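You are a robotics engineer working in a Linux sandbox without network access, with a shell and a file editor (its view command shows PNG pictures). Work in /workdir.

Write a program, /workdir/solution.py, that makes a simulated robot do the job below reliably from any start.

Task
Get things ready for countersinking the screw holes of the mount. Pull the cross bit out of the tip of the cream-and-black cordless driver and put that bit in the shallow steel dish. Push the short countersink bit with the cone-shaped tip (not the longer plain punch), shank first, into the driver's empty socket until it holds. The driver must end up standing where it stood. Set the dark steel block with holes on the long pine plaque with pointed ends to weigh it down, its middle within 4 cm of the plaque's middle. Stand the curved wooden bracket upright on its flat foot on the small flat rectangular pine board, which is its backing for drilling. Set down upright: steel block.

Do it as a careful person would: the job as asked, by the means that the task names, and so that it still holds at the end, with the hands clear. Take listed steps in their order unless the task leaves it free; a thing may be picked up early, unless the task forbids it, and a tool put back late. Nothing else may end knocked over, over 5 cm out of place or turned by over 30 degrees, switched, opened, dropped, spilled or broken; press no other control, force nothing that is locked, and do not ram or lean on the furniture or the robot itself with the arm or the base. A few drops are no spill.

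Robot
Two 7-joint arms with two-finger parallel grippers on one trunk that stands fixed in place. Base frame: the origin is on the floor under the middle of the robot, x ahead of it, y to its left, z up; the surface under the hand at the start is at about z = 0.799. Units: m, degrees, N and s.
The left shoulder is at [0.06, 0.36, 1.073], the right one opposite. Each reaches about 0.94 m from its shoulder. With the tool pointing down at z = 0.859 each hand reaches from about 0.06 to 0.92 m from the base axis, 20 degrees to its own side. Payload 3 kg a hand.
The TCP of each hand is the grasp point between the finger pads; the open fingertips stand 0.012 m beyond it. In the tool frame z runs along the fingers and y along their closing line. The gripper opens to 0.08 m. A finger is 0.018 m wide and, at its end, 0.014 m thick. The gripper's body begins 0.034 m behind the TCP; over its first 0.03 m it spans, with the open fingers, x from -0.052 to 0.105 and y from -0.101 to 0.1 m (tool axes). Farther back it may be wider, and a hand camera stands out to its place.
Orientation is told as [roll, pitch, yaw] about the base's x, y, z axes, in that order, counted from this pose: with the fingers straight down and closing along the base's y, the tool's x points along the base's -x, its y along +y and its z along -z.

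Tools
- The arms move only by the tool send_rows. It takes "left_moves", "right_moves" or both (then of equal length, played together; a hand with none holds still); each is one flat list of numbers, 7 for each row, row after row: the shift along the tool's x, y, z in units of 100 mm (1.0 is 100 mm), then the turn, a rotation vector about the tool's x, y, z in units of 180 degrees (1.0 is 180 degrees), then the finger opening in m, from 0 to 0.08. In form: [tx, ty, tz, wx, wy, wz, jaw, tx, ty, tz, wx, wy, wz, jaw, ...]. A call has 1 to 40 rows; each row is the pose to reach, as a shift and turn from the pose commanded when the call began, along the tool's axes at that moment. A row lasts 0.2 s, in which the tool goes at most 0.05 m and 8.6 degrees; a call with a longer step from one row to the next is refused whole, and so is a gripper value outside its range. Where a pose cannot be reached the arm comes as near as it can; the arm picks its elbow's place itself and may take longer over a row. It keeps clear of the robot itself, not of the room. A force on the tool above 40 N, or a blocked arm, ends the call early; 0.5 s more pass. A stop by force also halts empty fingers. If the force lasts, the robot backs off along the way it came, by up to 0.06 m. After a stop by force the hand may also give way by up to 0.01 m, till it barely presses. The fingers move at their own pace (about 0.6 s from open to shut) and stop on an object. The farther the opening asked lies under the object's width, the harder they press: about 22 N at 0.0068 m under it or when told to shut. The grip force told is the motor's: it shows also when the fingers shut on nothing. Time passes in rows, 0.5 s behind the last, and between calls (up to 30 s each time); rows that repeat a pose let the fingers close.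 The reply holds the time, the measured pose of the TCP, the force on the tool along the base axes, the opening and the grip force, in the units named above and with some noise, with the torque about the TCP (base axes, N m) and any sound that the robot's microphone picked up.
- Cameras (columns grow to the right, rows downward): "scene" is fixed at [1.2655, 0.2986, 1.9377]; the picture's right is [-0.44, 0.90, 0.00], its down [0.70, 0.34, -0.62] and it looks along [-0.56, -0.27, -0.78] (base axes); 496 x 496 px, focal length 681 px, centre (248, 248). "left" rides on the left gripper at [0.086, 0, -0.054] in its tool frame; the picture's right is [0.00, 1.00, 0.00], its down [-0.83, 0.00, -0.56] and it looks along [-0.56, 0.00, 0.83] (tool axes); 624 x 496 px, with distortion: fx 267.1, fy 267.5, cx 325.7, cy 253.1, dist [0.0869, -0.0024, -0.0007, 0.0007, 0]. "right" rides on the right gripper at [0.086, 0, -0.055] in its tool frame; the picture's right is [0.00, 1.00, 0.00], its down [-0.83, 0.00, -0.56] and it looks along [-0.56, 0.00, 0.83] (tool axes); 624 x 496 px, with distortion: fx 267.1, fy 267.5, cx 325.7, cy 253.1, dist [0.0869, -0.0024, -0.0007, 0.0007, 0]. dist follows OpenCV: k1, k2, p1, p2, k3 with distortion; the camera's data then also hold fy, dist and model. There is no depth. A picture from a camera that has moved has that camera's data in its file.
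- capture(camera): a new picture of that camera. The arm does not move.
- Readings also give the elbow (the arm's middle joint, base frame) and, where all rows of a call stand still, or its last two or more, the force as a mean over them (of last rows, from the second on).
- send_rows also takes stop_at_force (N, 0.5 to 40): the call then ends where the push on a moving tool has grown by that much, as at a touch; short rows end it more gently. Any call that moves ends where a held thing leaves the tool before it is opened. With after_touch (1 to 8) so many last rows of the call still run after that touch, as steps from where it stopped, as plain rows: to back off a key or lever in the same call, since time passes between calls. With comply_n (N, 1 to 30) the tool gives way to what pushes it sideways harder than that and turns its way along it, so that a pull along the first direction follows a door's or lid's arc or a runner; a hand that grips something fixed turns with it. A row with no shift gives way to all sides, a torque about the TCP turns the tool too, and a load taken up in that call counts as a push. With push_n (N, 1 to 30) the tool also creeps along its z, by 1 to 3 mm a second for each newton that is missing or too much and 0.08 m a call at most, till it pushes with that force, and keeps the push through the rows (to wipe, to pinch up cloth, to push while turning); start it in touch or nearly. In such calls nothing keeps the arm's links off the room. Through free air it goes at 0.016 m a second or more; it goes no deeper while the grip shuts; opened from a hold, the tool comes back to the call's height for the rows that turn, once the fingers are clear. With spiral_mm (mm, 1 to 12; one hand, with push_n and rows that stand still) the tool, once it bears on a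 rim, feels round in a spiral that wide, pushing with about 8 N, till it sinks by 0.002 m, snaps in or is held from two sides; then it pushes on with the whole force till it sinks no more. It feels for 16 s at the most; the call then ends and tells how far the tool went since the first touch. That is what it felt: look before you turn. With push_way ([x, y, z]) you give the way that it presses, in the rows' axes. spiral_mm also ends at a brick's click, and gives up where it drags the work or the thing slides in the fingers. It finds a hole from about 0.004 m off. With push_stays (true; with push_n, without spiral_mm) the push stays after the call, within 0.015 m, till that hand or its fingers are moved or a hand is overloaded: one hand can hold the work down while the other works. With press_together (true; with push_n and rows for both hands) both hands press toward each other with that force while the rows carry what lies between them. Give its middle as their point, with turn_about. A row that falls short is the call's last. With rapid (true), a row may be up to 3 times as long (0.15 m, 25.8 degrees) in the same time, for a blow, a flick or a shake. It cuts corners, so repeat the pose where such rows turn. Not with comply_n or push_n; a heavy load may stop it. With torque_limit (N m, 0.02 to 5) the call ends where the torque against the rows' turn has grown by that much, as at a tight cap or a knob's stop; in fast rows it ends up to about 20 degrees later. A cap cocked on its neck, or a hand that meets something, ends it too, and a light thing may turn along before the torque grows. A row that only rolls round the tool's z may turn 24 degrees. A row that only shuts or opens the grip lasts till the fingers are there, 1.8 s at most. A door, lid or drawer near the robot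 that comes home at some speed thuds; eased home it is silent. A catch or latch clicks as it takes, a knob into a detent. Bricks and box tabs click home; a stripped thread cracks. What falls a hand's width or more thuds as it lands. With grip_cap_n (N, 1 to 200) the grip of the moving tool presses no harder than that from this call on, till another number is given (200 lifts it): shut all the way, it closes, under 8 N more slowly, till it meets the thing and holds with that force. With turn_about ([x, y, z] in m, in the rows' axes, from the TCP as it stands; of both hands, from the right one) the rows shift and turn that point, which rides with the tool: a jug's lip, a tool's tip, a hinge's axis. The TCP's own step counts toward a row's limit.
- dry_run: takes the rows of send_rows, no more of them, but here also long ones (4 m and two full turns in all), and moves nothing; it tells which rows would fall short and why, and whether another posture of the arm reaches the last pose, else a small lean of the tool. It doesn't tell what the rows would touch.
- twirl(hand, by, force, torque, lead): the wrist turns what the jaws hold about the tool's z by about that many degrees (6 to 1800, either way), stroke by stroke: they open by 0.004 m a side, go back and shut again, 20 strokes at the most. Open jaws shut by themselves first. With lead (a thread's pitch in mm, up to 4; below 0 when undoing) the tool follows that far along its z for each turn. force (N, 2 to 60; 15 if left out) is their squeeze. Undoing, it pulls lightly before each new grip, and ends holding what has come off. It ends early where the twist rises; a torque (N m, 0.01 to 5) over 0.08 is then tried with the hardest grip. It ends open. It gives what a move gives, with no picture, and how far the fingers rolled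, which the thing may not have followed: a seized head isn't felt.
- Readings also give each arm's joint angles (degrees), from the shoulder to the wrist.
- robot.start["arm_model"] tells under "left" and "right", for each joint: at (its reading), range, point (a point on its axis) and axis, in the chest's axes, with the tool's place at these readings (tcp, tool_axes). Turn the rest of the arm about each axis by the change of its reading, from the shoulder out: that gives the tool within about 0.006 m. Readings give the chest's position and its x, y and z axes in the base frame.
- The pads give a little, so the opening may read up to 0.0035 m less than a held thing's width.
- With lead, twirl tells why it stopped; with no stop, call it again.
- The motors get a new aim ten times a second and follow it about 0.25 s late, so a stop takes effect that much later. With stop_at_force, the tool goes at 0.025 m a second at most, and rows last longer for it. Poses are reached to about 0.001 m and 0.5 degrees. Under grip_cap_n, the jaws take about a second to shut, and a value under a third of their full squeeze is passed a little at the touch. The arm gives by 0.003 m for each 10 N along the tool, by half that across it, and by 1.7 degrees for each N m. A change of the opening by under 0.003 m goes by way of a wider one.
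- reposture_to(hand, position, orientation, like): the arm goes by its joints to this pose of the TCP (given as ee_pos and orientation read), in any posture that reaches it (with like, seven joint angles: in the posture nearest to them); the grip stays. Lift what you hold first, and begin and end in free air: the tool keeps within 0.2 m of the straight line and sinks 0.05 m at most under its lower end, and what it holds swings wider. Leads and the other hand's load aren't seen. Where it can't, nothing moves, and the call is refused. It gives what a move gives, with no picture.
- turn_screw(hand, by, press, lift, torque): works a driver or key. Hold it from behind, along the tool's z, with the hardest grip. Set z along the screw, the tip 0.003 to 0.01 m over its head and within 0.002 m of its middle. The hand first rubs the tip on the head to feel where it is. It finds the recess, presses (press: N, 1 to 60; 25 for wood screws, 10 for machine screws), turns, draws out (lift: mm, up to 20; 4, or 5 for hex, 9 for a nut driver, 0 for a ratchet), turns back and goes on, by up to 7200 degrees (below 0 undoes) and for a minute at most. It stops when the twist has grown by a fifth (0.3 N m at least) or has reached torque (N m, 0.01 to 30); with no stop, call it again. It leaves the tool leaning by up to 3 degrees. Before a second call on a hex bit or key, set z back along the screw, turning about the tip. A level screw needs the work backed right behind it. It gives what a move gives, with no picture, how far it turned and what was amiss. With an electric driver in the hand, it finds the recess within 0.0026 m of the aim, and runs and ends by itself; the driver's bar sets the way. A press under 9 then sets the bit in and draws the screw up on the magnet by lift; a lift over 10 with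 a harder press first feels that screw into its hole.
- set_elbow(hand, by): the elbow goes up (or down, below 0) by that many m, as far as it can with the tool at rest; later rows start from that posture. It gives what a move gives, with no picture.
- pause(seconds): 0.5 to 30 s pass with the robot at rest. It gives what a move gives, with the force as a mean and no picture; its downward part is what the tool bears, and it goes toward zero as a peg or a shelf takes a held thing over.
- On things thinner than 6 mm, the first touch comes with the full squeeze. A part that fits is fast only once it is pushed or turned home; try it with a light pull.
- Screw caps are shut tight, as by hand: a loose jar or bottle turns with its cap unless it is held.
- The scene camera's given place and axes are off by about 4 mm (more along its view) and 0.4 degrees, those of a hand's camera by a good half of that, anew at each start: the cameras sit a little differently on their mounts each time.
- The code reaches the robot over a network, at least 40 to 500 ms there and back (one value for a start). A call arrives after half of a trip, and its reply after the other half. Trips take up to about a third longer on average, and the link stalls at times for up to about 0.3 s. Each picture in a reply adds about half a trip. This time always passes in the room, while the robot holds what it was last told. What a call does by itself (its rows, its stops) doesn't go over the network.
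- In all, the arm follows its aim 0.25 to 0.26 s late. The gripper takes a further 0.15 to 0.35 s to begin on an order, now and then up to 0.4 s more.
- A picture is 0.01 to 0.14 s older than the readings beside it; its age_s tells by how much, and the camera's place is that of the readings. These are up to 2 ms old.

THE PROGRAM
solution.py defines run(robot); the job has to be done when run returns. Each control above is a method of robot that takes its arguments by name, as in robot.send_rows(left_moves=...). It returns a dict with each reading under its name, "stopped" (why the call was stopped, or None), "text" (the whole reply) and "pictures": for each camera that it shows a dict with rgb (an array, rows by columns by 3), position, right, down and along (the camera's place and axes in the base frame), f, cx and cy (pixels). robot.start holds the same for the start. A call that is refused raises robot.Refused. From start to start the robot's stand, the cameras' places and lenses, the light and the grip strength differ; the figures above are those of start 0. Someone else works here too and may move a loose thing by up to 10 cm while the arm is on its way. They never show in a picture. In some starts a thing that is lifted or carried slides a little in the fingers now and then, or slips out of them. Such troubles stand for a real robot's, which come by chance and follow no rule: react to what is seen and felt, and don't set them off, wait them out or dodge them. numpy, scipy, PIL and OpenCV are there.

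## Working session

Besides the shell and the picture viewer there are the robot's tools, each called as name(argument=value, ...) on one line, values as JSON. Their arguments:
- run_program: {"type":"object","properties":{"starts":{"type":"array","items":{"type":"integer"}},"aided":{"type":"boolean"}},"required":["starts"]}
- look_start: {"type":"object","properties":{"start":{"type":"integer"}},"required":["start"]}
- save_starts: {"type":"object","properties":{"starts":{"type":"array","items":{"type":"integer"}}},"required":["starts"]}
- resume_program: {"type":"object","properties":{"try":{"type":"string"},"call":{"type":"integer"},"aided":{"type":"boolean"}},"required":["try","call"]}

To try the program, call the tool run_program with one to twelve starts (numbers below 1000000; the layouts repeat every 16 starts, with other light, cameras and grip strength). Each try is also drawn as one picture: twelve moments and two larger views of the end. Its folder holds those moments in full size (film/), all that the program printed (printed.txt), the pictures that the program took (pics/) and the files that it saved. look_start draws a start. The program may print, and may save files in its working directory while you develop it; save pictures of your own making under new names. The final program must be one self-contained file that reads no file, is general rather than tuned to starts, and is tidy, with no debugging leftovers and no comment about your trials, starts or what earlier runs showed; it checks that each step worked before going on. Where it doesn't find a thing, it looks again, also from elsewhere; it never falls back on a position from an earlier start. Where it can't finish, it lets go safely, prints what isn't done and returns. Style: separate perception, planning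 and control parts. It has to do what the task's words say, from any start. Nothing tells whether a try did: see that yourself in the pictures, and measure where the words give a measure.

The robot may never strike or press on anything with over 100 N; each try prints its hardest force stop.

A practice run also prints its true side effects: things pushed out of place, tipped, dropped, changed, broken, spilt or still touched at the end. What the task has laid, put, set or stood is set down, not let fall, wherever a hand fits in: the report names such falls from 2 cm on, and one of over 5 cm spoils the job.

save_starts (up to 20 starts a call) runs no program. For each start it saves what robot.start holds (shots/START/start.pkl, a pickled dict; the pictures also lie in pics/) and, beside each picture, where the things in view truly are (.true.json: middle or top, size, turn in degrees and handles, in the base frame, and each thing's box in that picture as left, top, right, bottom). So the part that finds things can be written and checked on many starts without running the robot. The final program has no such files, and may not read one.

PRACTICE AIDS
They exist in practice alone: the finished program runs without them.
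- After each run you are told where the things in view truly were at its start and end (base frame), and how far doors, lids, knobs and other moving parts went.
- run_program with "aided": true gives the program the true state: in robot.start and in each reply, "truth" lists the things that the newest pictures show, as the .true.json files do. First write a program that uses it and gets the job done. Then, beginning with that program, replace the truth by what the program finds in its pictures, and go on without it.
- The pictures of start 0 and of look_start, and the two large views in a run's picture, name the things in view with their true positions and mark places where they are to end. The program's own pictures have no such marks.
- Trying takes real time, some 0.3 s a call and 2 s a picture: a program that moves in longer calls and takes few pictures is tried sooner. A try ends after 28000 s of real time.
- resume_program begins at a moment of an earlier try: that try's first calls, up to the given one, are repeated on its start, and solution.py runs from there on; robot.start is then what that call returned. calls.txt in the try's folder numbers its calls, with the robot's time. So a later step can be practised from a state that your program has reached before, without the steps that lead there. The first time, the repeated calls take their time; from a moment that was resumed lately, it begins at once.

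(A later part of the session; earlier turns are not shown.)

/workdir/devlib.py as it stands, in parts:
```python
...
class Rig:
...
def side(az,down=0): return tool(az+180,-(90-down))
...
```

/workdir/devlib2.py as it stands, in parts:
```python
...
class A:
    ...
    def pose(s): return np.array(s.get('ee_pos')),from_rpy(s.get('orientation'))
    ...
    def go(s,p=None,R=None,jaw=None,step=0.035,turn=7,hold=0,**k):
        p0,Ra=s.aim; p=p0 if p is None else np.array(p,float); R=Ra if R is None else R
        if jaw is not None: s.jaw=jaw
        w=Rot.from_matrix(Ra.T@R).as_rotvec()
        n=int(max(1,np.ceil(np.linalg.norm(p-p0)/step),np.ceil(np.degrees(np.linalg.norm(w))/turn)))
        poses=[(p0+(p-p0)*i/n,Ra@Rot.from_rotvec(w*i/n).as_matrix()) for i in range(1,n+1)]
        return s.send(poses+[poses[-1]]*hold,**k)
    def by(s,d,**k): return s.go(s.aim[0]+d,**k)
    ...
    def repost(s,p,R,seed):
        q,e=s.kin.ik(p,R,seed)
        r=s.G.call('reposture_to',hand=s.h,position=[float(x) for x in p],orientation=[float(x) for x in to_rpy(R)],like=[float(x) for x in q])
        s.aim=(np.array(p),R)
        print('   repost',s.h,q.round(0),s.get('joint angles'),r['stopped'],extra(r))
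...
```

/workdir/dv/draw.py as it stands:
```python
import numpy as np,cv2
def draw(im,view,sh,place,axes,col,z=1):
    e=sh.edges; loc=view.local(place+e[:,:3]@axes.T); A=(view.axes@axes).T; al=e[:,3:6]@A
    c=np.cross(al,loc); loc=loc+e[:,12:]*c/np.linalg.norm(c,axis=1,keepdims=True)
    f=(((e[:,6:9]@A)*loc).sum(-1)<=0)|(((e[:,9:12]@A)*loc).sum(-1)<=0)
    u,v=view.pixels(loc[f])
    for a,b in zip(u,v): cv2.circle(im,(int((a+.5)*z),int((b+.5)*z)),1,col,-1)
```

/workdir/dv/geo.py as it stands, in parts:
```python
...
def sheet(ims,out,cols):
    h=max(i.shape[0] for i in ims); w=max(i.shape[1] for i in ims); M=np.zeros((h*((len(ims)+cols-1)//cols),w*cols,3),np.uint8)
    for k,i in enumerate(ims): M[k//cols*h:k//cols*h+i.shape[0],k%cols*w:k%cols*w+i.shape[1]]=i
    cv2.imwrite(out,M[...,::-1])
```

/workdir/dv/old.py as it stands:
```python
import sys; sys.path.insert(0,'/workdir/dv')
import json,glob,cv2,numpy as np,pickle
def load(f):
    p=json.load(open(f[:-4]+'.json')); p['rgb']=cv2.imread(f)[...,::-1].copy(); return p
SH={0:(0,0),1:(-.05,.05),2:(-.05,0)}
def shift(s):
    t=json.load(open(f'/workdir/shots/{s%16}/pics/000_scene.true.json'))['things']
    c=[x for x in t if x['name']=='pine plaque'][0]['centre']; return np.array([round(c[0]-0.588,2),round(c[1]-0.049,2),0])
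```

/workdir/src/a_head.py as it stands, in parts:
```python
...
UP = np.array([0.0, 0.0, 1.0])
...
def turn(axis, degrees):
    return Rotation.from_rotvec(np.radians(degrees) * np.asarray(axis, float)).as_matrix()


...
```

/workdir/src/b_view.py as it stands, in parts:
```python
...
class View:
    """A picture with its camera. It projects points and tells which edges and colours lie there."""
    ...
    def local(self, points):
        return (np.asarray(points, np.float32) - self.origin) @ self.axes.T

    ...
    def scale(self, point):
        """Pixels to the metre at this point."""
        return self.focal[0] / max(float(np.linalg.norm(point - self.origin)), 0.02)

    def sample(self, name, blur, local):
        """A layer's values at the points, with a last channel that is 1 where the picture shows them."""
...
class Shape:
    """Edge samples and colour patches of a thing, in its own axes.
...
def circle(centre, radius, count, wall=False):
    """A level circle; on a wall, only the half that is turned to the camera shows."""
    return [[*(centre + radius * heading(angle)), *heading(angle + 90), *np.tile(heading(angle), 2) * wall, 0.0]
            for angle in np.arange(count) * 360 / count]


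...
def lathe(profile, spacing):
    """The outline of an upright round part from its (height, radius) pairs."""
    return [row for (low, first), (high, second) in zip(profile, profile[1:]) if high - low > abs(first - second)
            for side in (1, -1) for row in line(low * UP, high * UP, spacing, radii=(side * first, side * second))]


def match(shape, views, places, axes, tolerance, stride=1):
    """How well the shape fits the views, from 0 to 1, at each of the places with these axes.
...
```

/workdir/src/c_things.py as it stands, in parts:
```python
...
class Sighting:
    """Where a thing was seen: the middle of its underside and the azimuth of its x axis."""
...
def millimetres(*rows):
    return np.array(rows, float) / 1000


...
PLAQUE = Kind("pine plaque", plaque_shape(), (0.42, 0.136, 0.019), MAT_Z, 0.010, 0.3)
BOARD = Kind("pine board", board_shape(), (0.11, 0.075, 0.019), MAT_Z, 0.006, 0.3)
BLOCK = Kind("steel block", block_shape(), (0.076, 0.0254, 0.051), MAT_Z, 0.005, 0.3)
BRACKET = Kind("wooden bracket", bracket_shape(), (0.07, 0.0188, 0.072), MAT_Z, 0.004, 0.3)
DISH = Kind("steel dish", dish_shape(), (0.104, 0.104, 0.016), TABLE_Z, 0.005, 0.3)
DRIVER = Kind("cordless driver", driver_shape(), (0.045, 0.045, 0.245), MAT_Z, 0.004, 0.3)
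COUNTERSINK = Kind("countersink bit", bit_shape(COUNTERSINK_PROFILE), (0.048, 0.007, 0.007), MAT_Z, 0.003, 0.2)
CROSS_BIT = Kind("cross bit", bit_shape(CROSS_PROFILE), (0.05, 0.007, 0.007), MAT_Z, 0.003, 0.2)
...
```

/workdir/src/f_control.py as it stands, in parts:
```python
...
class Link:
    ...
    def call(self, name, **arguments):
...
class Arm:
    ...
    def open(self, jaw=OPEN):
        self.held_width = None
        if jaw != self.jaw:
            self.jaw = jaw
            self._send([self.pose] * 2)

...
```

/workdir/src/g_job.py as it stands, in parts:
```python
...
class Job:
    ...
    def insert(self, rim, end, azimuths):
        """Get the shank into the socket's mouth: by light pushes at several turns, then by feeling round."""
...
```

```bash
cd /workdir && cat > dv/lg.sh <<'EOF'
#!/bin/bash
# usage: lg.sh rundir pattern : summary lines only
grep -v '^      ' $1/log.txt | sed -e 's/\(s=[0-9.]* err \[[^]]*\]\)[^>]*>/\1>/g' -e 's/  */ /g' | cut -c1-${2:-200}
EOF
chmod +x dv/lg.sh; grep -E '^      (18[4-9]|19[0-5]) ' runs/017_start0/log.txt | cut -c1-150;  grep -n 'set_on' runs/017_start0/log.txt; dv/lg.sh runs/017_start0 230 | sed -n '/set_on/,$p' | grep -v -E 'sightings (pine|cordless|steel dish)' | head -48
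```

```text
      184 send l [0.6996, -0.1589, 1.0376] [177.1, 86.3, -92.9] F[0.3, -0.7, -0.7] o=0.0066 q[-3, 58, 50, 77, 77, 46, 50] {'stop_at_force': 2}  
      185 send l [0.6996, -0.1593, 1.0303] [179.7, 86.2, -90.3] F[-1.2, 0.5, 10.6] o=0.0066 q[-2, 59, 50, 77, 77, 47, 49] {'push_n': 12}  
      186 pause L[0.6996, -0.1594, 1.0295] [-0.7, 1.13, 9.74] R[0.6998, -0.1687, 0.9499] [1.58, -0.31, -0.15] 
      187 send l [0.6997, -0.1593, 1.0293] [176.5, 86.5, -93.5] F[-1.6, 0.3, 1.7] o=0.0066 q[-2, 59, 49, 77, 77, 46, 49]   
      188 pause L[0.6997, -0.1593, 1.0292] [-0.42, -0.3, 0.89] R[0.6998, -0.1686, 0.95] [0.63, 0.35, -0.19] 
      189 send l [0.6998, -0.1593, 1.0292] [176.9, 86.5, -93.1] F[-0.3, -0.5, 0.1] o=0.0294 q[-2, 59, 49, 77, 77, 46, 49]   
      190 send l [0.6977, -0.1613, 1.0328] [177.4, 86.5, -92.7] F[0.4, -0.3, -0.4] o=0.0294 q[-2, 59, 50, 78, 77, 46, 49] {'stop_at_force': 4}  
      191 send l [0.6986, -0.1612, 1.0326] [178.0, 86.6, -92.0] F[2.5, 0.6, 1.5] o=0.0068 q[-2, 59, 50, 77, 77, 46, 49]   ['heard: snap']
      192 send l [0.6986, -0.1617, 1.0324] [-178.4, 86.1, -88.4] F[2.8, 2.0, 15.7] o=0.0068 q[-2, 59, 50, 77, 77, 46, 49] {'push_n': 16}  
      193 pause L[0.6986, -0.1617, 1.0324] [2.35, 1.67, 15.63] R[0.6992, -0.169, 0.9499] [-1.61, -1.08, -0.07] 
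      194 send l [0.6986, -0.1618, 1.0324] [179.4, 86.2, -90.6] F[2.5, 0.5, 4.6] o=0.0068 q[-2, 59, 50, 77, 77, 46, 49]   
      195 pause L[0.6986, -0.1618, 1.0324] [2.05, 0.84, 4.81] R[0.6993, -0.169, 0.95] [-2.0, -0.68, -0.3] 
680:[581 803.6] > set_on  steel block pine plaque 0.025
714:[612 848.5] > set_on  steel block pine plaque 0.025
746:[637 881.2] > set_on  wooden bracket pine board 0.017
783:[671 932.6] > set_on  wooden bracket pine board 0.017
868:[753 1048.5] > set_on  wooden bracket pine board 0.017
940:[821 1146.9] > set_on  wooden bracket pine board 0.017
1011:[888 1240.7] > set_on  wooden bracket pine board 0.017
[581 803.6] > set_on steel block pine plaque 0.025
[581 803.6] > locate pine plaque left
[589 815.3] > locate steel block left
[596 823.6] sightings steel block [V593_left, V596_left] [0.6344 0.2228 0.821 ] 0.13 -> [<steel block [0.6509 0.2178 0.802 ] 126 s=0.74 err [-1.1 -0.2]>, <steel block [0.6509 0.2178 0.802 ] 125 s=0.74 err [-1.1 -0.2]>, <steel bloc
[596 823.6] > reach_over left <steel block [0.6509 0.2178 0.802 ] 126 s=0.74 err [-1.1 -0.2]> [0. 0. 0.043] [180, 0] 0.0514
[601 830.4] confirm <steel block [0.6509 0.2178 0.802 ] 126 s=0.74 err [-1.1 -0.2]> [V601_left] -> <steel block [0.6516 0.2188 0.802 ] 125 s=0.67 err [-0.4 0.8]> (0.1s)
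[608 841.0] > put_down left [0.5869 0.05 0.864 ] R
[612 848.5] > set_on steel block pine plaque 0.025
[612 848.5] > locate pine plaque left
[619 857.4] > locate steel block left
[626 866.6] sightings steel block [V623_left, V626_left] [0.5869 0.05 0.821 ] 0.13 -> [<steel block [0.5844 0.0472 0.821 ] 126 s=0.72 err [-1.6 -0.8]>, <steel block [0.5775 0.0569 0.821 ] 126 s=0.23 err [-8.5 8.9]>] (0.4s)
[626 866.6] > clear_hands 
[633 878.5] > survey 
[637 881.2] sightings steel block [V635_left, V637_right] [0.5844 0.0472 0.821 ] 0.13 -> [<steel block [0.5806 0.0475 0.821 ] 125 s=0.62 err [-5.4 -0.5]>] (0.3s)
[637 881.2] sightings wooden bracket [V635_left, V637_right] [0.7288 0.2173 0.802 ] 0.13 -> [<wooden bracket [0.728 0.217 0.802] 10 s=0.55 err [-5. 0.]>, <wooden bracket [0.728 0.217 0.802] 10 s=0.55 err [-5. 0.]>, <wooden bracket
[637 881.2] > set_on wooden bracket pine board 0.017
[637 881.2] > locate pine board left
[644 891.7] > locate wooden bracket left
[652 901.3] sightings wooden bracket [V648_left, V652_left] [0.728 0.217 0.802] 0.13 -> [<wooden bracket [0.7313 0.217 0.802 ] 11 s=0.73 err [-1.7 0. ]>, <wooden bracket [0.7313 0.217 0.802 ] 11 s=0.73 err [-1.7 0. ]>, <wooden bra
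[652 901.3] > reach_over left <wooden bracket [0.7313 0.217 0.802 ] 11 s=0.73 err [-1.7 0. ]> [0.005 0. 0.058] [0, 180] 0.0448
[657 908.0] confirm <wooden bracket [0.7313 0.217 0.802 ] 11 s=0.73 err [-1.7 0. ]> [V657_left] -> <wooden bracket [0.7313 0.217 0.802 ] 11 s=0.78 err [-1.7 0. ]> (0.1s)
[667 925.2] > put_down left [0.4493 0.1544 0.879 ] R
[671 932.6] > set_on wooden bracket pine board 0.017
[671 932.6] > locate pine board left
[678 941.1] > locate wooden bracket left
[686 949.0] sightings wooden bracket [V682_left, V686_left] [0.4493 0.1494 0.821 ] 0.13 -> [<wooden bracket [0.3753 0.0139 0.802 ] 90 s=0.41 err [ -74.7 -135.1]>, <wooden bracket [0.3753 0.0931 0.802 ] 90 s=0.37 err [-74.7 -55.9]>
[693 957.2] sightings wooden bracket [V690_left, V693_left] [0.3753 0.0139 0.802 ] 0.13 -> [] (1.5s)
[697 963.7] sightings wooden bracket [V697_left] -> [<wooden bracket [ 0.3748 -0.1532 0.802 ] 90 s=0.51 err [ -75.2 -302.2]>, <wooden bracket [ 0.3745 -0.139 0.802 ] 90 s=0.48 err [ -75.5 -288. ]>, <wooden bracket [ 0.3748 -0.0412
[704 973.5] sightings wooden bracket [V701_left, V704_left] [ 0.3748 -0.1532 0.802 ] 0.13 -> [<wooden bracket [ 0.504 -0.2567 0.802 ] -178 s=0.27 err [ 54. -405.7]>] (1.5s)
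[711 982.2] sightings wooden bracket [V707_left, V711_left] [ 0.3748 -0.0412 0.802 ] 0.13 -> [] (1.5s)
[715 990.0] sightings wooden bracket [V715_left] -> [<wooden bracket [0.375 0.0718 0.802 ] 90 s=0.51 err [-75. -77.2]>, <wooden bracket [0.3748 0.0775 0.802 ] 90 s=0.48 err [-75.2 -71.5]>, <wooden bracket [0.3748 0.1505 0.802 ] 90
[722 999.6] sightings wooden bracket [V719_left, V722_left] [0.375 0.0718 0.802 ] 0.13 -> [<wooden bracket [0.4495 0.1488 0.821 ] 91 s=0.25 err [-0.5 -0.2]>] (1.5s)
[728 1007.2] sightings wooden bracket [V725_left, V728_left] [0.3748 0.1505 0.802 ] 0.13 -> [<wooden bracket [0.4493 0.148 0.821 ] 91 s=0.28 err [-0.7 -1. ]>] (1.6s)
[732 1014.6] sightings wooden bracket [V732_left] -> [] (1.3s)
[736 1020.7] sightings wooden bracket [V736_left] -> [<wooden bracket [ 0.3748 -0.1662 0.802 ] -91 s=0.53 err [ -75.2 -315.2]>, <wooden bracket [ 0.375 -0.1947 0.802 ] -89 s=0.51 err [ -75. -343.7]>, <wooden bracket [ 0.3753 -0.17
[739 1027.2] sightings wooden bracket [V739_left] -> [] (0.9s)
[743 1033.8] sightings wooden bracket [V743_left] -> [<wooden bracket [ 0.7623 -0.1992 0.802 ] -26 s=0.25 err [ 312.3 -348.2]>] (1.5s)
Trouble while trying to stand the bracket on the board: the left hand has no room to work there.
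[743 1033.8] > clear_hands 
[749 1045.9] > survey 
[753 1048.5] sightings steel block [V751_left, V753_right] [0.5806 0.0475 0.821 ] 0.13 -> [<steel block [0.5809 0.0478 0.821 ] 125 s=0.62 err [-5.1 -0.2]>] (0.3s)
[753 1048.5] sightings wooden bracket [V751_left, V753_right] [0.3753 0.0139 0.802 ] 0.13 -> [<wooden bracket [0.3755 0.0779 0.802 ] -91 s=0.37 err [-74.5 -71.1]>, <wooden bracket [0.3755 0.0731 0.802 ] -91 s=0.37 err [-74.5 -75.9
[753 1048.5] > set_on wooden bracket pine board 0.017
[753 1048.5] > locate pine board left
[760 1059.2] > locate wooden bracket left
[767 1066.6] sightings wooden bracket [V764_left, V767_left] [0.3755 0.0779 0.802 ] 0.13 -> [<wooden bracket [0.4493 0.1484 0.821 ] 91 s=0.33 err [-0.7 -0.6]>] (1.6s)
[775 1076.0] sightings wooden bracket [V772_left, V775_left] [0.4493 0.1484 0.821 ] 0.13 -> [<wooden bracket [0.3753 0.0154 0.802 ] 90 s=0.40 err [ -74.7 -133.6]>, <wooden bracket [0.3753 0.0244 0.802 ] 90 s=0.38 err [ -74.7 -124.
[779 1081.5] sightings wooden bracket [V779_left] -> [<wooden bracket [ 0.375 -0.154 0.802] 90 s=0.49 err [ -75. -303.]>, <wooden bracket [ 0.375 -0.154 0.802] 90 s=0.49 err [ -75. -303.]>, <wooden bracket [ 0.375 -0.031 0.802] 91
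```

```bash
cd /workdir && cat > dv/rr.py <<'EOF'
import sys,pickle,glob,time; sys.path.insert(0,'/workdir/dv')
from old import load
from geo import sheet,rect
from draw import draw
exec(''.join(open(f).read() for f in sorted(glob.glob('/workdir/src/[a-e]_*.py'))))
np.set_printoptions(precision=4,suppress=True,linewidth=200)
KINDS={k.name:k for k in(PLAQUE,BOARD,BLOCK,BRACKET,DISH,DRIVER,COUNTERSINK,CROSS_BIT)}
NAMES={PLAQUE:'pine plaque',BOARD:'pine blank',BLOCK:'steel setup block',BRACKET:'wooden bracket',DISH:'steel dish',DRIVER:'cordless driver',COUNTERSINK:'countersink bit',CROSS_BIT:'cross bit'}
class Run:
    def __init__(s,d):
        s.d=d if d.startswith(('runs','/')) else '/workdir/runs/'+d; r=pickle.load(open(s.d+'/rec.pkl','rb')); s.meta={v[0]:v[1:] for v in r['views']}; s.rec=r['rec']; s.cache={}
    def pic(s,n): return load(f'{s.d}/pics/{n}.png')
    def view(s,n):
        if n not in s.cache:
            if len(s.cache)>12: s.cache.clear()
            s.cache[n]=View(s.pic(n),s.meta[n][0],s.meta[n][1]); s.cache[n].num=n
        return s.cache[n]
    def un(s,x):
        if isinstance(x,tuple) and x and isinstance(x[0],str):
            if x[0]=='V': return s.view(x[1])
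            if x[0]=='K': return KINDS[x[1]]
            if x[0]=='S': return Sighting(KINDS[x[1]],*x[2:])
        if isinstance(x,list): return [s.un(i) for i in x]
        return x
def crop(v,place,half,size=400,items=()):
    u,w=v.pixels(v.local(place)); h=int(half*v.scale(place)); z=size/(2*h); u,w=int(u),int(w)
    M=np.float32([[z,0,-(u-h)*z+z/2-.5],[0,z,-(w-h)*z+z/2-.5]]); im=cv2.warpAffine(v.rgb,M,(size,size),flags=cv2.INTER_CUBIC)
    class W:
        axes=v.axes; local=v.local
        def pixels(l): a,b=v.pixels(l); return a-(u-h),b-(w-h)
    for sh,p,A,c in items: draw(im,W,sh,p,A,c,z)
    return im
EOF
ls runs/017_start0/pics | head -8; python3 - <<'EOF'
import sys; sys.path.insert(0,'/workdir/dv')
from rr import *
r=Run('017_start0')
ims=[]
for n,k,p,y,h in(('682_left',BRACKET,(0.45,0.149,0.821),90,0.08),('686_left',BRACKET,(0.45,0.149,0.821),90,0.08),('013_right',DISH,(0.67,-0.33,0.799),0,0.07),('016_right',DISH,(0.67,-0.33,0.799),0,0.07),('095_right',CROSS_BIT,(0.67,-0.331,0.802),180,0.05),('098_right',CROSS_BIT,(0.67,-0.331,0.802),180,0.05),('116_left',COUNTERSINK,(0.722,0.058,0.802),106,0.04),('121_left',COUNTERSINK,(0.722,0.058,0.802),106,0.04)):
    p=np.array(p); ims.append(crop(r.view(n),p+UP*k.size[2]/2,h,400,[(k.shape,p,turn(UP,y),(255,0,0))]))
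sheet(ims,'/workdir/view/a.png',4)
EOF
```

```text
000_left.json
000_left.png
000_right.json
000_right.png
000_scene.json
000_scene.png
004_left.json
004_left.pngTraceback (most recent call last):
  File "<stdin>", line 6, in <module>
  File "/workdir/dv/rr.py", line 16, in view
    s.cache[n]=View(s.pic(n),s.meta[n][0],s.meta[n][1]); s.cache[n].num=n
                    ~~~~~^^^
  File "/workdir/dv/rr.py", line 12, in pic
    def pic(s,n): return load(f'{s.d}/pics/{n}.png')
                         ~~~~^^^^^^^^^^^^^^^^^^^^^^^
  File "/workdir/dv/old.py", line 4, in load
    p=json.load(open(f[:-4]+'.json')); p['rgb']=cv2.imread(f)[...,::-1].copy(); return p
                ~~~~^^^^^^^^^^^^^^^^
FileNotFoundError: [Errno 2] No such file or directory: '/workdir/runs/017_start0/pics/682_left.json'
```

View /workdir/view/a.png

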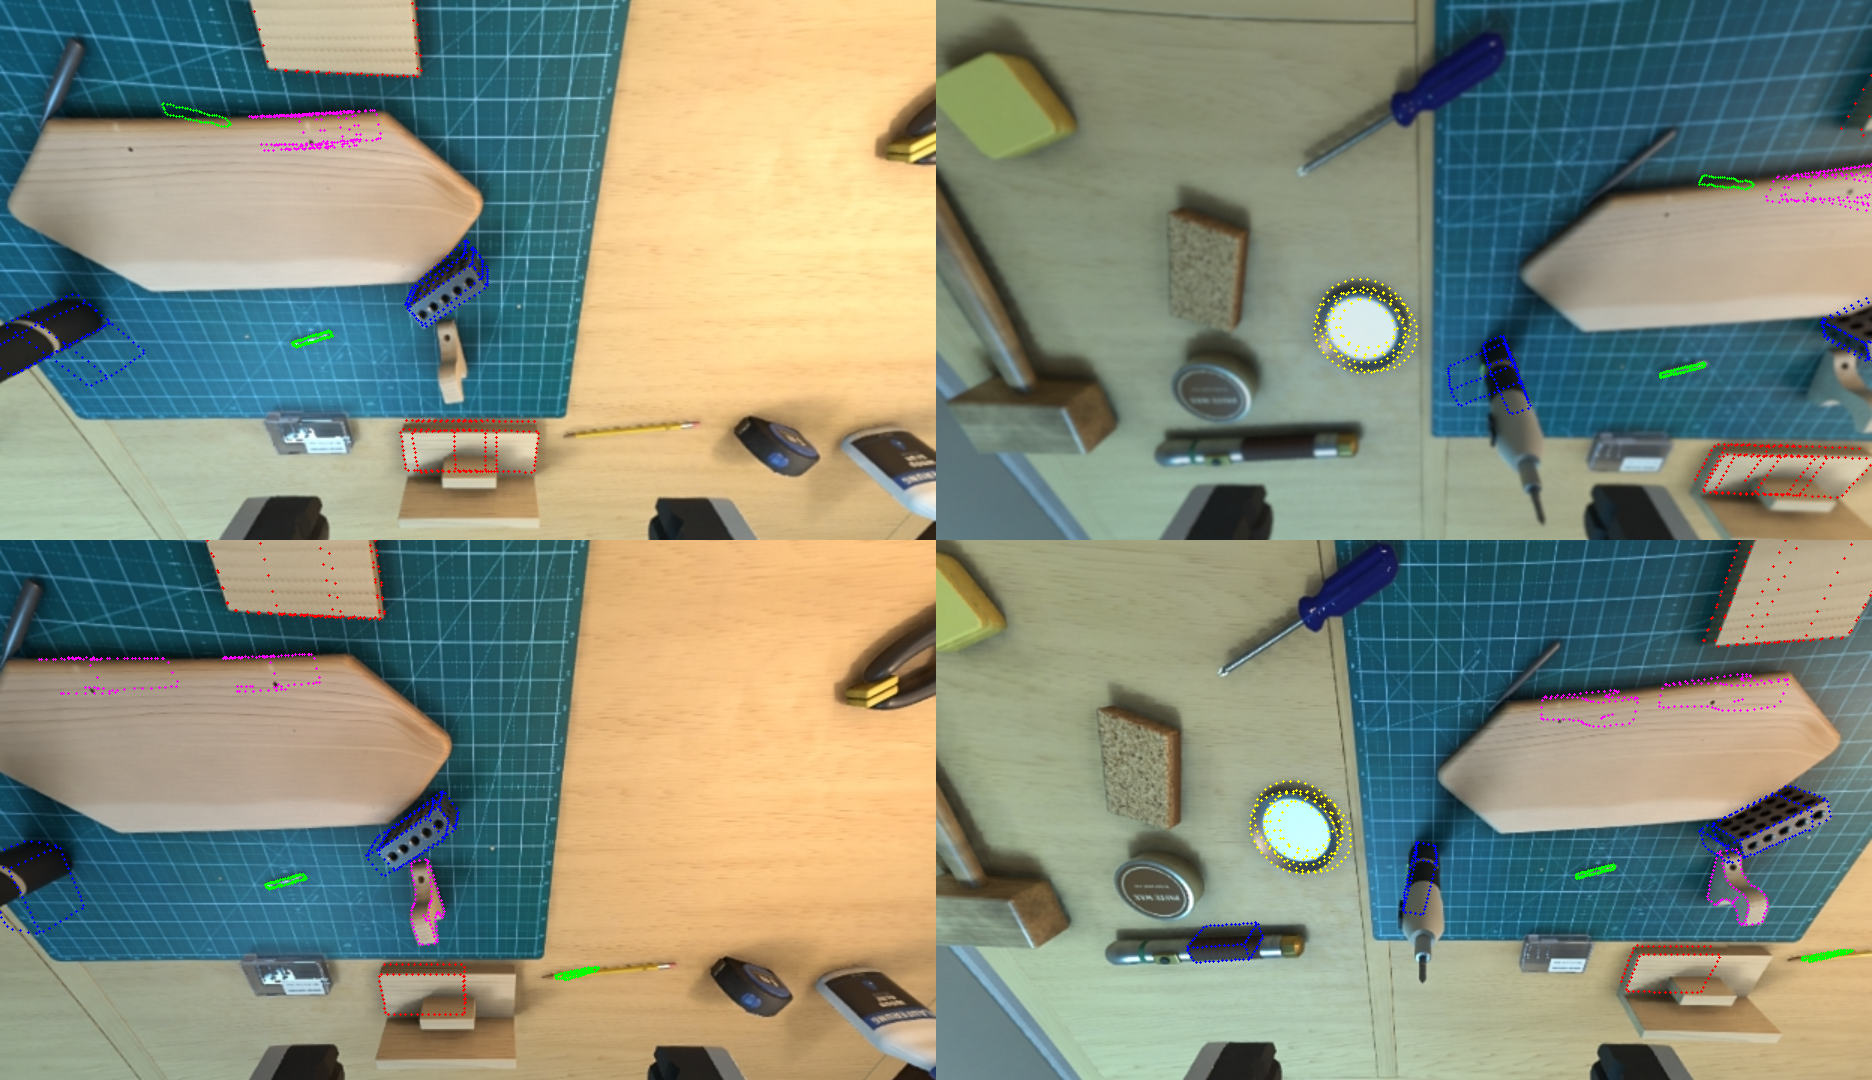

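```bash
cd /workdir && ls runs/017_start0/pics/*.png | wc -l; ls runs/017_start0/pics/*.png | sed 's/.*\///;s/.png//' | tr '\n' ' '; du -sh runs/017_start0; df -h /workdir | tail -1
```

```text
149
000_left 000_right 000_scene 004_left 010_right 015_right 019_right 032_left 037_left 041_left 063_right 096_right 107_right 110_right 115_right 118_right 128_left 130_right 135_left 139_left 145_left 151_left 166_right 171_right 174_right 187_right 198_right 201_right 205_right 254_left 256_right 263_right 268_right 271_right 284_right 286_right 332_left 334_right 341_right 345_right 349_right 355_right 357_right 403_left 405_right 412_right 416_right 419_right 432_right 434_right 479_left 481_right 488_right 492_right 496_right 508_right 510_right 555_left 557_right 564_right 568_right 571_right 584_right 586_right 630_left 632_right 637_left 641_left 645_left 648_left 653_left 669_left 672_left 676_left 679_left 688_left 690_right 694_left 697_left 701_left 706_left 711_left 729_left 732_left 737_left 741_left 745_left 748_left 752_left 756_left 759_left 762_left 766_left 770_left 775_left 778_left 781_left 784_left 788_left 792_left 795_left 799_left 807_left 810_right 814_left 817_left 821_left 824_left 829_left 832_left 836_left 840_left 843_left 846_left 849_left 854_left 857_left 860_left 864_left 867_left 871_left 877_left 879_right 883_left 886_left 890_left 894_left 898_left 901_left 905_left 909_left 912_left 915_left 918_left 922_left 925_left 928_left 932_left 935_left 940_left 946_left 948_right 952_left 955_left 959_left 962_left 966_left 970_left 973_left 63M	runs/017_start0
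/dev/vda        252G  1.9G   80G   3% /
```

```bash
cd /workdir && python3 - <<'EOF'
s=open('dv/rr.py').read()
s=s.replace("s.cache={}\n","s.cache={}\n        fs=sorted((f for f in glob.glob(s.d+'/pics/*.png') if 'scene' not in f),key=lambda f:(int(f.split('/')[-1].split('_')[0]),f)); s.files=dict(zip([v[0] for v in r['views']],fs))\n",1)
s=s.replace("return load(f'{s.d}/pics/{n}.png')","return load(s.files[n])")
open('dv/rr.py','w').write(s)
EOF
python3 - <<'EOF'
import sys; sys.path.insert(0,'/workdir/dv')
from rr import *
r=Run('017_start0')
ims=[]
for n,k,p,y,h in(('682_left',BRACKET,(0.45,0.149,0.821),90,0.08),('686_left',BRACKET,(0.45,0.149,0.821),90,0.08),('013_right',DISH,(0.67,-0.33,0.799),0,0.07),('016_right',DISH,(0.67,-0.33,0.799),0,0.07),('095_right',CROSS_BIT,(0.67,-0.331,0.802),180,0.05),('098_right',CROSS_BIT,(0.67,-0.331,0.802),180,0.05),('116_left',COUNTERSINK,(0.722,0.058,0.802),106,0.04),('121_left',COUNTERSINK,(0.722,0.058,0.802),106,0.04)):
    p=np.array(p); ims.append(crop(r.view(n),p+UP*k.size[2]/2,h,400,[(k.shape,p,turn(UP,y),(255,0,0))]))
sheet(ims,'/workdir/view/b.png',4)
EOF
```

```text
(no output)
```

View /workdir/view/b.png

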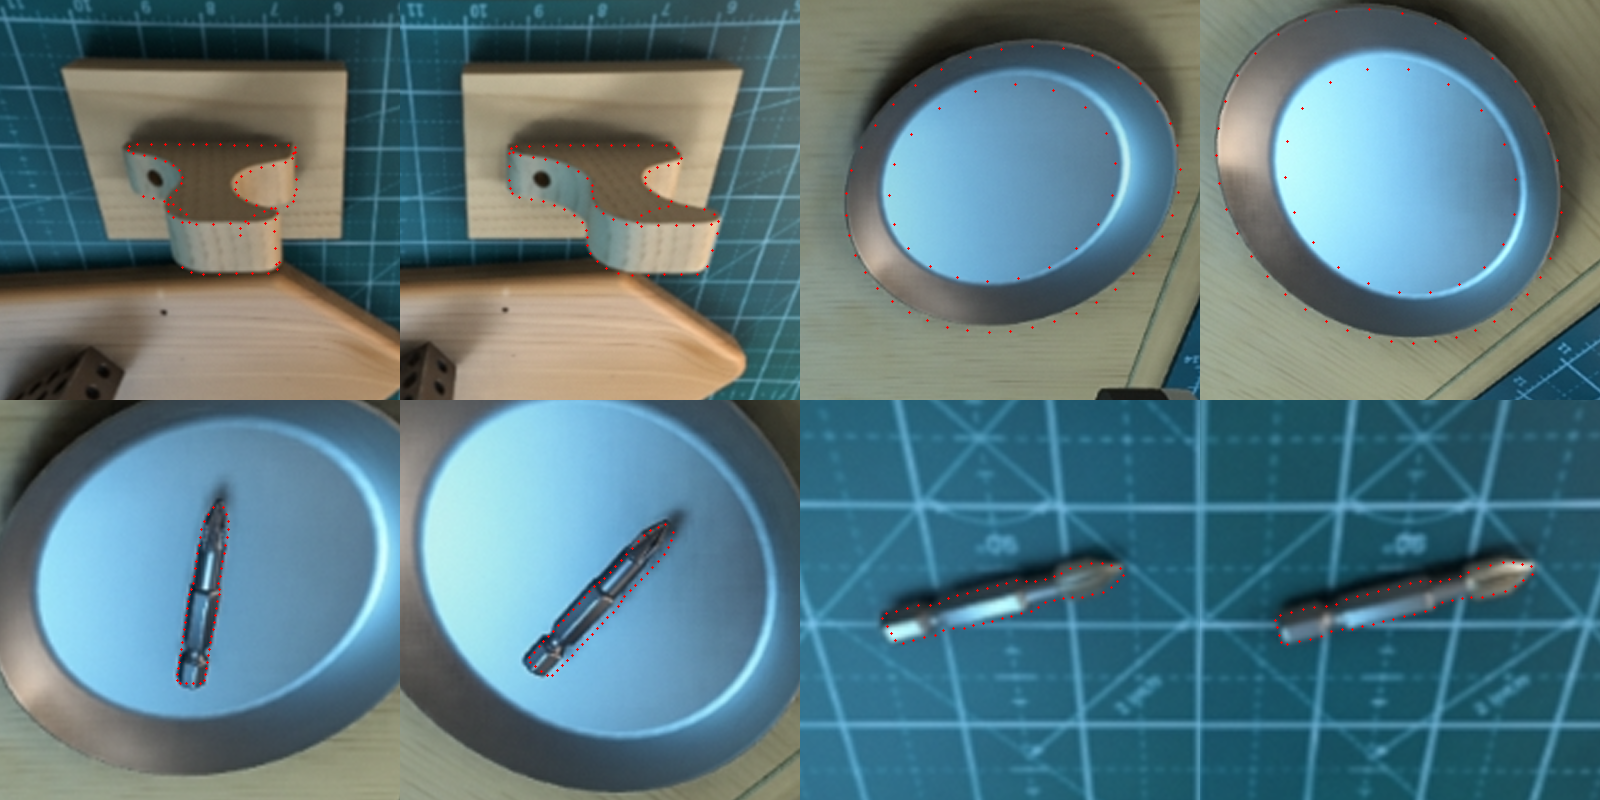

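```bash
cd /workdir && python3 - <<'EOF'
import sys; sys.path.insert(0,'/workdir/dv')
from rr import *
r=Run('017_start0')
V=[r.view(n) for n in('013_right','016_right','079_right','088_right','091_right','009_right')]
P=np.array([[0.67,-0.3305,0.799]])
for rs,hs in((np.arange(48,55,0.5),np.arange(9,19,1)),(np.arange(35,43,0.5),np.arange(0,6,1))):
    best=sorted(((match(Shape(circle(h/1000*UP,ra/1000,60)),V,P,np.eye(3),0.0004)[0],ra,h) for ra in rs for h in hs),reverse=True)[:4]; print(np.round(best,2))
# driver profile check
V=[r.view(n) for n in('027_left','031_left','034_left','052_right')]
P=np.array([[0.7,-0.17,0.802]])
for h in (5,20,40,60,80,100,110,120,130,140,150,160,170,180,195,205):
    best=max((match(Shape(lathe(millimetres((h-4,ra),(h+4,ra)),0.001),layer='edges'),V,P,np.eye(3),0.0003)[0],ra) for ra in np.arange(5,23,0.1)); print(h,np.round(best,2),end='; ')
print()
V=[r.view(n) for n in('027_left','031_left','140_right','144_right')]
for rng in(range(-4,10),range(20,50),range(95,112)):
    print(np.round(sorted(((match(Shape(circle(h/1000*UP,ra/1000,24,wall=True),layer='edges'),V,P,np.eye(3),0.0004)[0],ra,h) for ra in np.arange(15,20,0.5) for h in rng),reverse=True)[:3],2).tolist())
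for n in('682_left','686_left','648_left','652_left'):
    v=r.view(n); p,y=((0.45,0.149,0.821),90) if n[1]=='8' else ((0.733,0.217,0.802),11)
    c=v.sample('colour',1,v.local(p+BRACKET.shape.patches[0].points@turn(UP,y).T)[None])[0]; print(n,np.exp(c[:,0]).round(),c[:,1].round(2),c[:,2].round(2))
EOF
```

```text
[[ 0.64 52.5  12.  ]
 [ 0.61 52.5  11.  ]
 [ 0.61 53.   11.  ]
 [ 0.6  52.   12.  ]]
[[ 0.68 42.    1.  ]
 [ 0.68 42.    0.  ]
 [ 0.67 42.5   0.  ]
 [ 0.67 42.5   1.  ]]
5 [ 0.8 19.7]; 20 [ 0.88 20.  ]; 40 [ 0.84 19.8 ]; 60 [ 0.87 18.4 ]; 80 [ 0.88 18.4 ]; 100 [ 0.48 18.9 ]; 110 [ 0.5 19.1]; 120 [ 0.38 20.3 ]; 130 [ 0.42 20.7 ]; 140 [ 0.35 20.8 ]; 150 [ 0.25 20.7 ]; 160 [ 0.26 21.  ]; 170 [ 0.27 19.5 ]; 180 [ 0.19 14.2 ]; 195 [0.75 7.4 ]; 205 [0.74 7.4 ]; 
[[0.77, 18.5, 4.0], [0.77, 19.0, 5.0], [0.77, 18.5, 3.0]]
[[0.8, 18.0, 49.0], [0.79, 17.5, 48.0], [0.78, 17.5, 49.0]]
[[0.83, 18.5, 106.0], [0.83, 18.0, 105.0], [0.82, 19.0, 107.0]]
682_left [ 74.  81. 163.  82.  91. 159. 158.] [-0.02  0.14  0.13  0.14  0.12  0.04  0.07] [-0.1  -0.27 -0.19 -0.26 -0.22 -0.11 -0.14]
686_left [156. 130. 181.  96. 131. 178. 186.] [-0.07 -0.25  0.15  0.14 -0.08  0.01  0.07] [-0.05 -0.01 -0.22 -0.25 -0.07 -0.09 -0.13]
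648_left [169. 124. 160.  98. 134. 175. 177.] [0.07 0.13 0.18 0.14 0.14 0.05 0.04] [-0.14 -0.23 -0.3  -0.26 -0.23 -0.11 -0.11]
652_left [214. 164. 146. 108. 156. 217. 212.] [0.07 0.12 0.18 0.09 0.16 0.06 0.05] [-0.14 -0.21 -0.27 -0.22 -0.26 -0.13 -0.13]
```

```bash
cd /workdir && grep -h -o 'stopped in row.*' runs/*/printed.txt runs/*/log.txt runs/*/calls.txt 2>/dev/null | awk '{print length, $0}' | sort -rn | cut -d' ' -f2- | sed 's/row [0-9]*/row N/' | awk '!s[substr($0,1,70)]++' | head -8 | cut -c1-420; sed -n 80,84p runs/017_start0/calls.txt | cut -c1-300; grep -n 'fell short' -B4 runs/017_start0/log.txt | cut -c1-170 | head -16
```

```text
stopped in row N (right hand): the force on the tool changed by as much as was asked; the commanded pose now lies on the row's line, as far along as the tool got ["stopped in row 1 (right hand): the force on the tool changed by as much as was asked; the commanded pose now lies on the row's line, as far along as the tool got"]
stopped in row N (left hand): the force on the tool changed by as much as was asked; the commanded pose now lies on the row's line, as far along as the tool got ["stopped in row 5 (left hand): the force on the tool changed by as much as was asked; the commanded pose now lies on the row's line, as far along as the tool got"]
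stopped in row N (left hand): it sank and bears again, or is held from two sides; the commanded pose is now th ['the left tool went since the first touch: [-0.0002, -0.0014, -0.0181]', 'heard: snap'] [-9.8, 46.7, 47.9, 96.0, 86.3, 48.9, 41.1]
stopped in row N (left hand):  ['the left tool went since the first touch: [0.0003, -0.0016, -0.0181]', 'heard: snap']
80 127.2 s send_rows
81 128.5 s send_rows
82 131.5 s send_rows
83 133.0 s send_rows
84 134.6 s send_rows
1033-      911 send l [0.3744, -0.2084, 0.9642] [0.1, -0.1, 0.0] F[-0.3, -0.3, -0.6] o=0.0798 q[32, 27, 32, 102, -18, 56, 72]   
1034-      912 pause L[0.3745, -0.2084, 0.9651] [-0.22, 0.02, -0.14] R[0.4499, -0.3404, 1.1803] [0.1, -0.33, 0.14] 
1035-[913 1273.9]   sightings  wooden bracket [V910_left, V913_left] [ 0.375  -0.1667  0.802 ] 0.13 -> [] (1.6s)
1036-      914 send l [0.3744, -0.2075, 1.0607] [0.1, -0.1, 0.1] F[-0.1, -0.9, 0.0] o=0.0798 q[32, 21, 34, 96, -13, 67, 69]   ['left hand out of reach, approached as far 
1037:Trouble while trying to stand the bracket on the board: the left hand did not get where it should (it fell short).
1038-[914 1277.3] > clear_hands 
1039-      915 send l [0.3745, -0.2076, 1.0605] [0.1, -0.1, 0.1] F[-0.2, 0.0, 0.3] o=0.0798 q[32, 21, 34, 96, -13, 67, 69]   ['left hand out of reach, approached as far a
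1040:Trouble while clearing the hands: the left hand did not get where it should (it fell short).
1041-[915 1278.2] > survey 
1042-      916 send l [0.3745, -0.2076, 1.0605] [0.1, -0.1, 0.1] F[0.0, 0.3, -0.5] o=0.0798 q[32, 21, 34, 96, -13, 67, 69]   ['left hand out of reach, approached as far a
1043:Trouble while trying to stand the bracket on the board: the left hand did not get where it should (it fell short).
1044-[916 1279.0] > clear_hands 
1045-      917 send l [0.3745, -0.2075, 1.0605] [0.1, -0.1, 0.1] F[0.5, -0.9, -0.1] o=0.0798 q[32, 21, 34, 96, -13, 67, 69]   ['left hand out of reach, approached as far 
1046:Trouble while clearing the hands: the left hand did not get where it should (it fell short).
```

```bash
cd /workdir && cat > solution.py <<'EOF'
import sys; sys.path.insert(0,'/workdir')
from devlib2 import *
np.set_printoptions(precision=1,suppress=True,linewidth=200)
def run(robot):
    G=Rig(robot); L=A(G,'left')
    L.repost(np.array([0.66,-0.05,1.15]),side(-90),[-30,50,55,100,95,40,25]); L.go([0.66,-0.05,1.045])
    def e():
        a=(L.pose()[0]-L.aim[0])*1000; G.call('pause',seconds=0.5); b=(L.pose()[0]-L.aim[0])*1000; return f'{a[:2]}{b}'
    print(e())
    for d,k in [([0,0,-8],dict(step=0.002,stop_at_force=2)),([0,0,8],{})]*3+[([0,0,-3],dict(step=0.001)),([0,0,-3],dict(step=0.001)),([0,0,-3],dict(step=0.001)),([0,0,-3],dict(step=0.001)),([0,0,12],{}),([0.5,0,0],{}),([0.5,0,0],{}),([-0.5,0,0],{}),([-0.5,0,0],{}),([0,0.5,0],{}),([0,0.5,0],{}),([0,-0.5,0],{}),([0,-0.5,0],{}),([0,0,0],{}),([0,0,0],{}),([0,0,-8],dict(step=0.002,hold=4)),([0,0,8],dict(hold=4)),([0,0,-8],dict(step=0.002,hold=4))]:
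        L.by(np.array(d)/1000,**k); print(d,e())
EOF
```

```text
(no output)
```

run_program(starts=[0], aided=true)

```text
start 0: the program ran to its end; ended at 64 s after 52 calls; force stops 0; side effects: none; picture: runs/018_start0/film.png
truly, at the start (base frame, m): driver socket middle [0.7, -0.17, 1.0], turned to 0.0 degrees (shut 0.0, open 360.0); steel dish top [0.67, -0.33, 0.801], turned -90.0 degrees; countersink bit middle [0.722, 0.058, 0.805], turned 101.0 degrees; steel setup block middle [0.652, 0.218, 0.827], turned -55.0 degrees; pine plaque middle [0.588, 0.049, 0.811], turned -90.0 degrees; wooden bracket middle [0.733, 0.217, 0.838], turned 11.0 degrees; pine blank middle [0.45, 0.15, 0.812], turned -90.0 degrees; cross bit middle [0.7, -0.17, 1.021], turned -90.0 degrees; driver forward button middle [0.7, -0.193, 0.954], slid to -0.0 (shut 0.0, open 0.003); driver reverse button middle [0.7, -0.193, 0.934], slid to -0.0 (shut 0.0, open 0.003); cordless driver middle [0.7, -0.17, 0.894], turned -90.0 degrees; steel dish middle [0.67, -0.33, 0.807], turned -90.0 degrees; blue screwdriver middle [0.464, -0.282, 0.815], turned 26.0 degrees
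truly, at the end (base frame, m): driver socket middle [0.7, -0.17, 1.0], turned to 0.0 degrees (shut 0.0, open 360.0); steel dish top [0.67, -0.33, 0.801], turned -90.0 degrees; countersink bit middle [0.722, 0.058, 0.805], turned 101.0 degrees; steel setup block middle [0.652, 0.218, 0.827], turned -55.0 degrees; pine plaque middle [0.588, 0.049, 0.811], turned -90.0 degrees; wooden bracket middle [0.733, 0.217, 0.838], turned 11.0 degrees; pine blank middle [0.45, 0.15, 0.812], turned -90.0 degrees; cross bit middle [0.7, -0.17, 1.021], turned -90.0 degrees; driver forward button middle [0.7, -0.193, 0.954], slid to -0.0 (shut 0.0, open 0.003); driver reverse button middle [0.7, -0.193, 0.934], slid to -0.0 (shut 0.0, open 0.003); cordless driver middle [0.7, -0.17, 0.894], turned -90.0 degrees; cutting mat middle [0.616, 0.057, 0.8], turned -90.0 degrees; screw case catch middle [0.826, -0.01, 0.817], turned to -0.0 degrees (shut 0.0, open 80.0); centre punch middle [0.508, -0.072, 0.806], turned 42.0 degrees; screw case lid middle [0.859, 0.026, 0.82], turned to -0.0 degrees (shut 0.0, open 115.0); wood screw middle [0.856, 0.003, 0.807], turned -90.0 degrees
truly, parts that move: driver socket turns from 0 (shut) to 360 (open) degrees: 0 at the start, 0 to 0 on the way, 0 at the end; driver forward button slides from 0 (shut) to 3 (open) mm: -0 at the start, -0 to -0 on the way, -0 at the end; driver reverse button slides from 0 (shut) to 3 (open) mm: -0 at the start, -0 to -0 on the way, -0 at the end; screw case catch turns from 0 (shut) to 80 (open) degrees: -0 at the start, -0 to -0 on the way, -0 at the end; screw case lid turns from 0 (shut) to 115 (open) degrees: -0 at the start, -0 to -0 on the way, -0 at the end
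   repost 2 left [-25.  36.  59. 100.  80.  51.  56.] [-24.4, 34.9, 58.0, 100.0, 80.5, 51.3, 55.5] None []
[-0.2 -1.3][-0.2 -1.  -0.3]
[0, 0, -8] [0.3 0.1][0.3 0.  0.2]
[0, 0, 8] [0.  0.6][ 0.1  0.3 -0.5]
[0, 0, -8] [0.3 0.2][0.2 0.1 0.1]
[0, 0, 8] [1.4 0.5][1.3 0.5 0.4]
[0, 0, -8] [0.2 0.1][ 0.3  0.  -0.4]
[0, 0, 8] [-0.5 -0.3][-0.7 -0.4  0.1]
[0, 0, -3] [-0.1  0. ][-0.1 -0.1 -0.2]
[0, 0, -3] [-0.1  0.1][-0.1  0.1 -0.1]
[0, 0, -3] [0.8 0.4][0.8 0.3 0.1]
[0, 0, -3] [-0.3 -0.1][-0.3  0.   0.4]
[0, 0, 12] [-0.7  1.1][-0.7  1.1 -0.1]
[0.5, 0, 0] [0.  0.8][ 0.   0.7 -0.1]
[0.5, 0, 0] [-0.5  0.7][-0.5  0.7 -0.1]
[-0.5, 0, 0] [0.  0.7][ 0.   0.7 -0.1]
[-0.5, 0, 0] [-0.3 -0.1][-0.3  0.  -0.1]
[0, 0.5, 0] [-0.3 -0.5][-0.3 -0.5 -0.1]
[0, 0.5, 0] [ 0.7 -0.2][ 0.6 -0.4 -0. ]
[0, -0.5, 0] [-0.2 -0.3][-0.2 -0.3  0.2]
[0, -0.5, 0] [-0.2  0.2][-0.2  0.2  0.2]
[0, 0, 0] [-0.2  0.2][-0.2  0.2  0.2]
[0, 0, 0] [-0.2  0.2][-0.2  0.2  0.2]
[0, 0, -8] [0.1 0.3][0.1 0.3 0.5]
[0, 0, 8] [0.4 0.7][0.4 0.7 0.4]
[0, 0, -8] [ 0.  -0.1][ 0.  -0.1  0.1]
```

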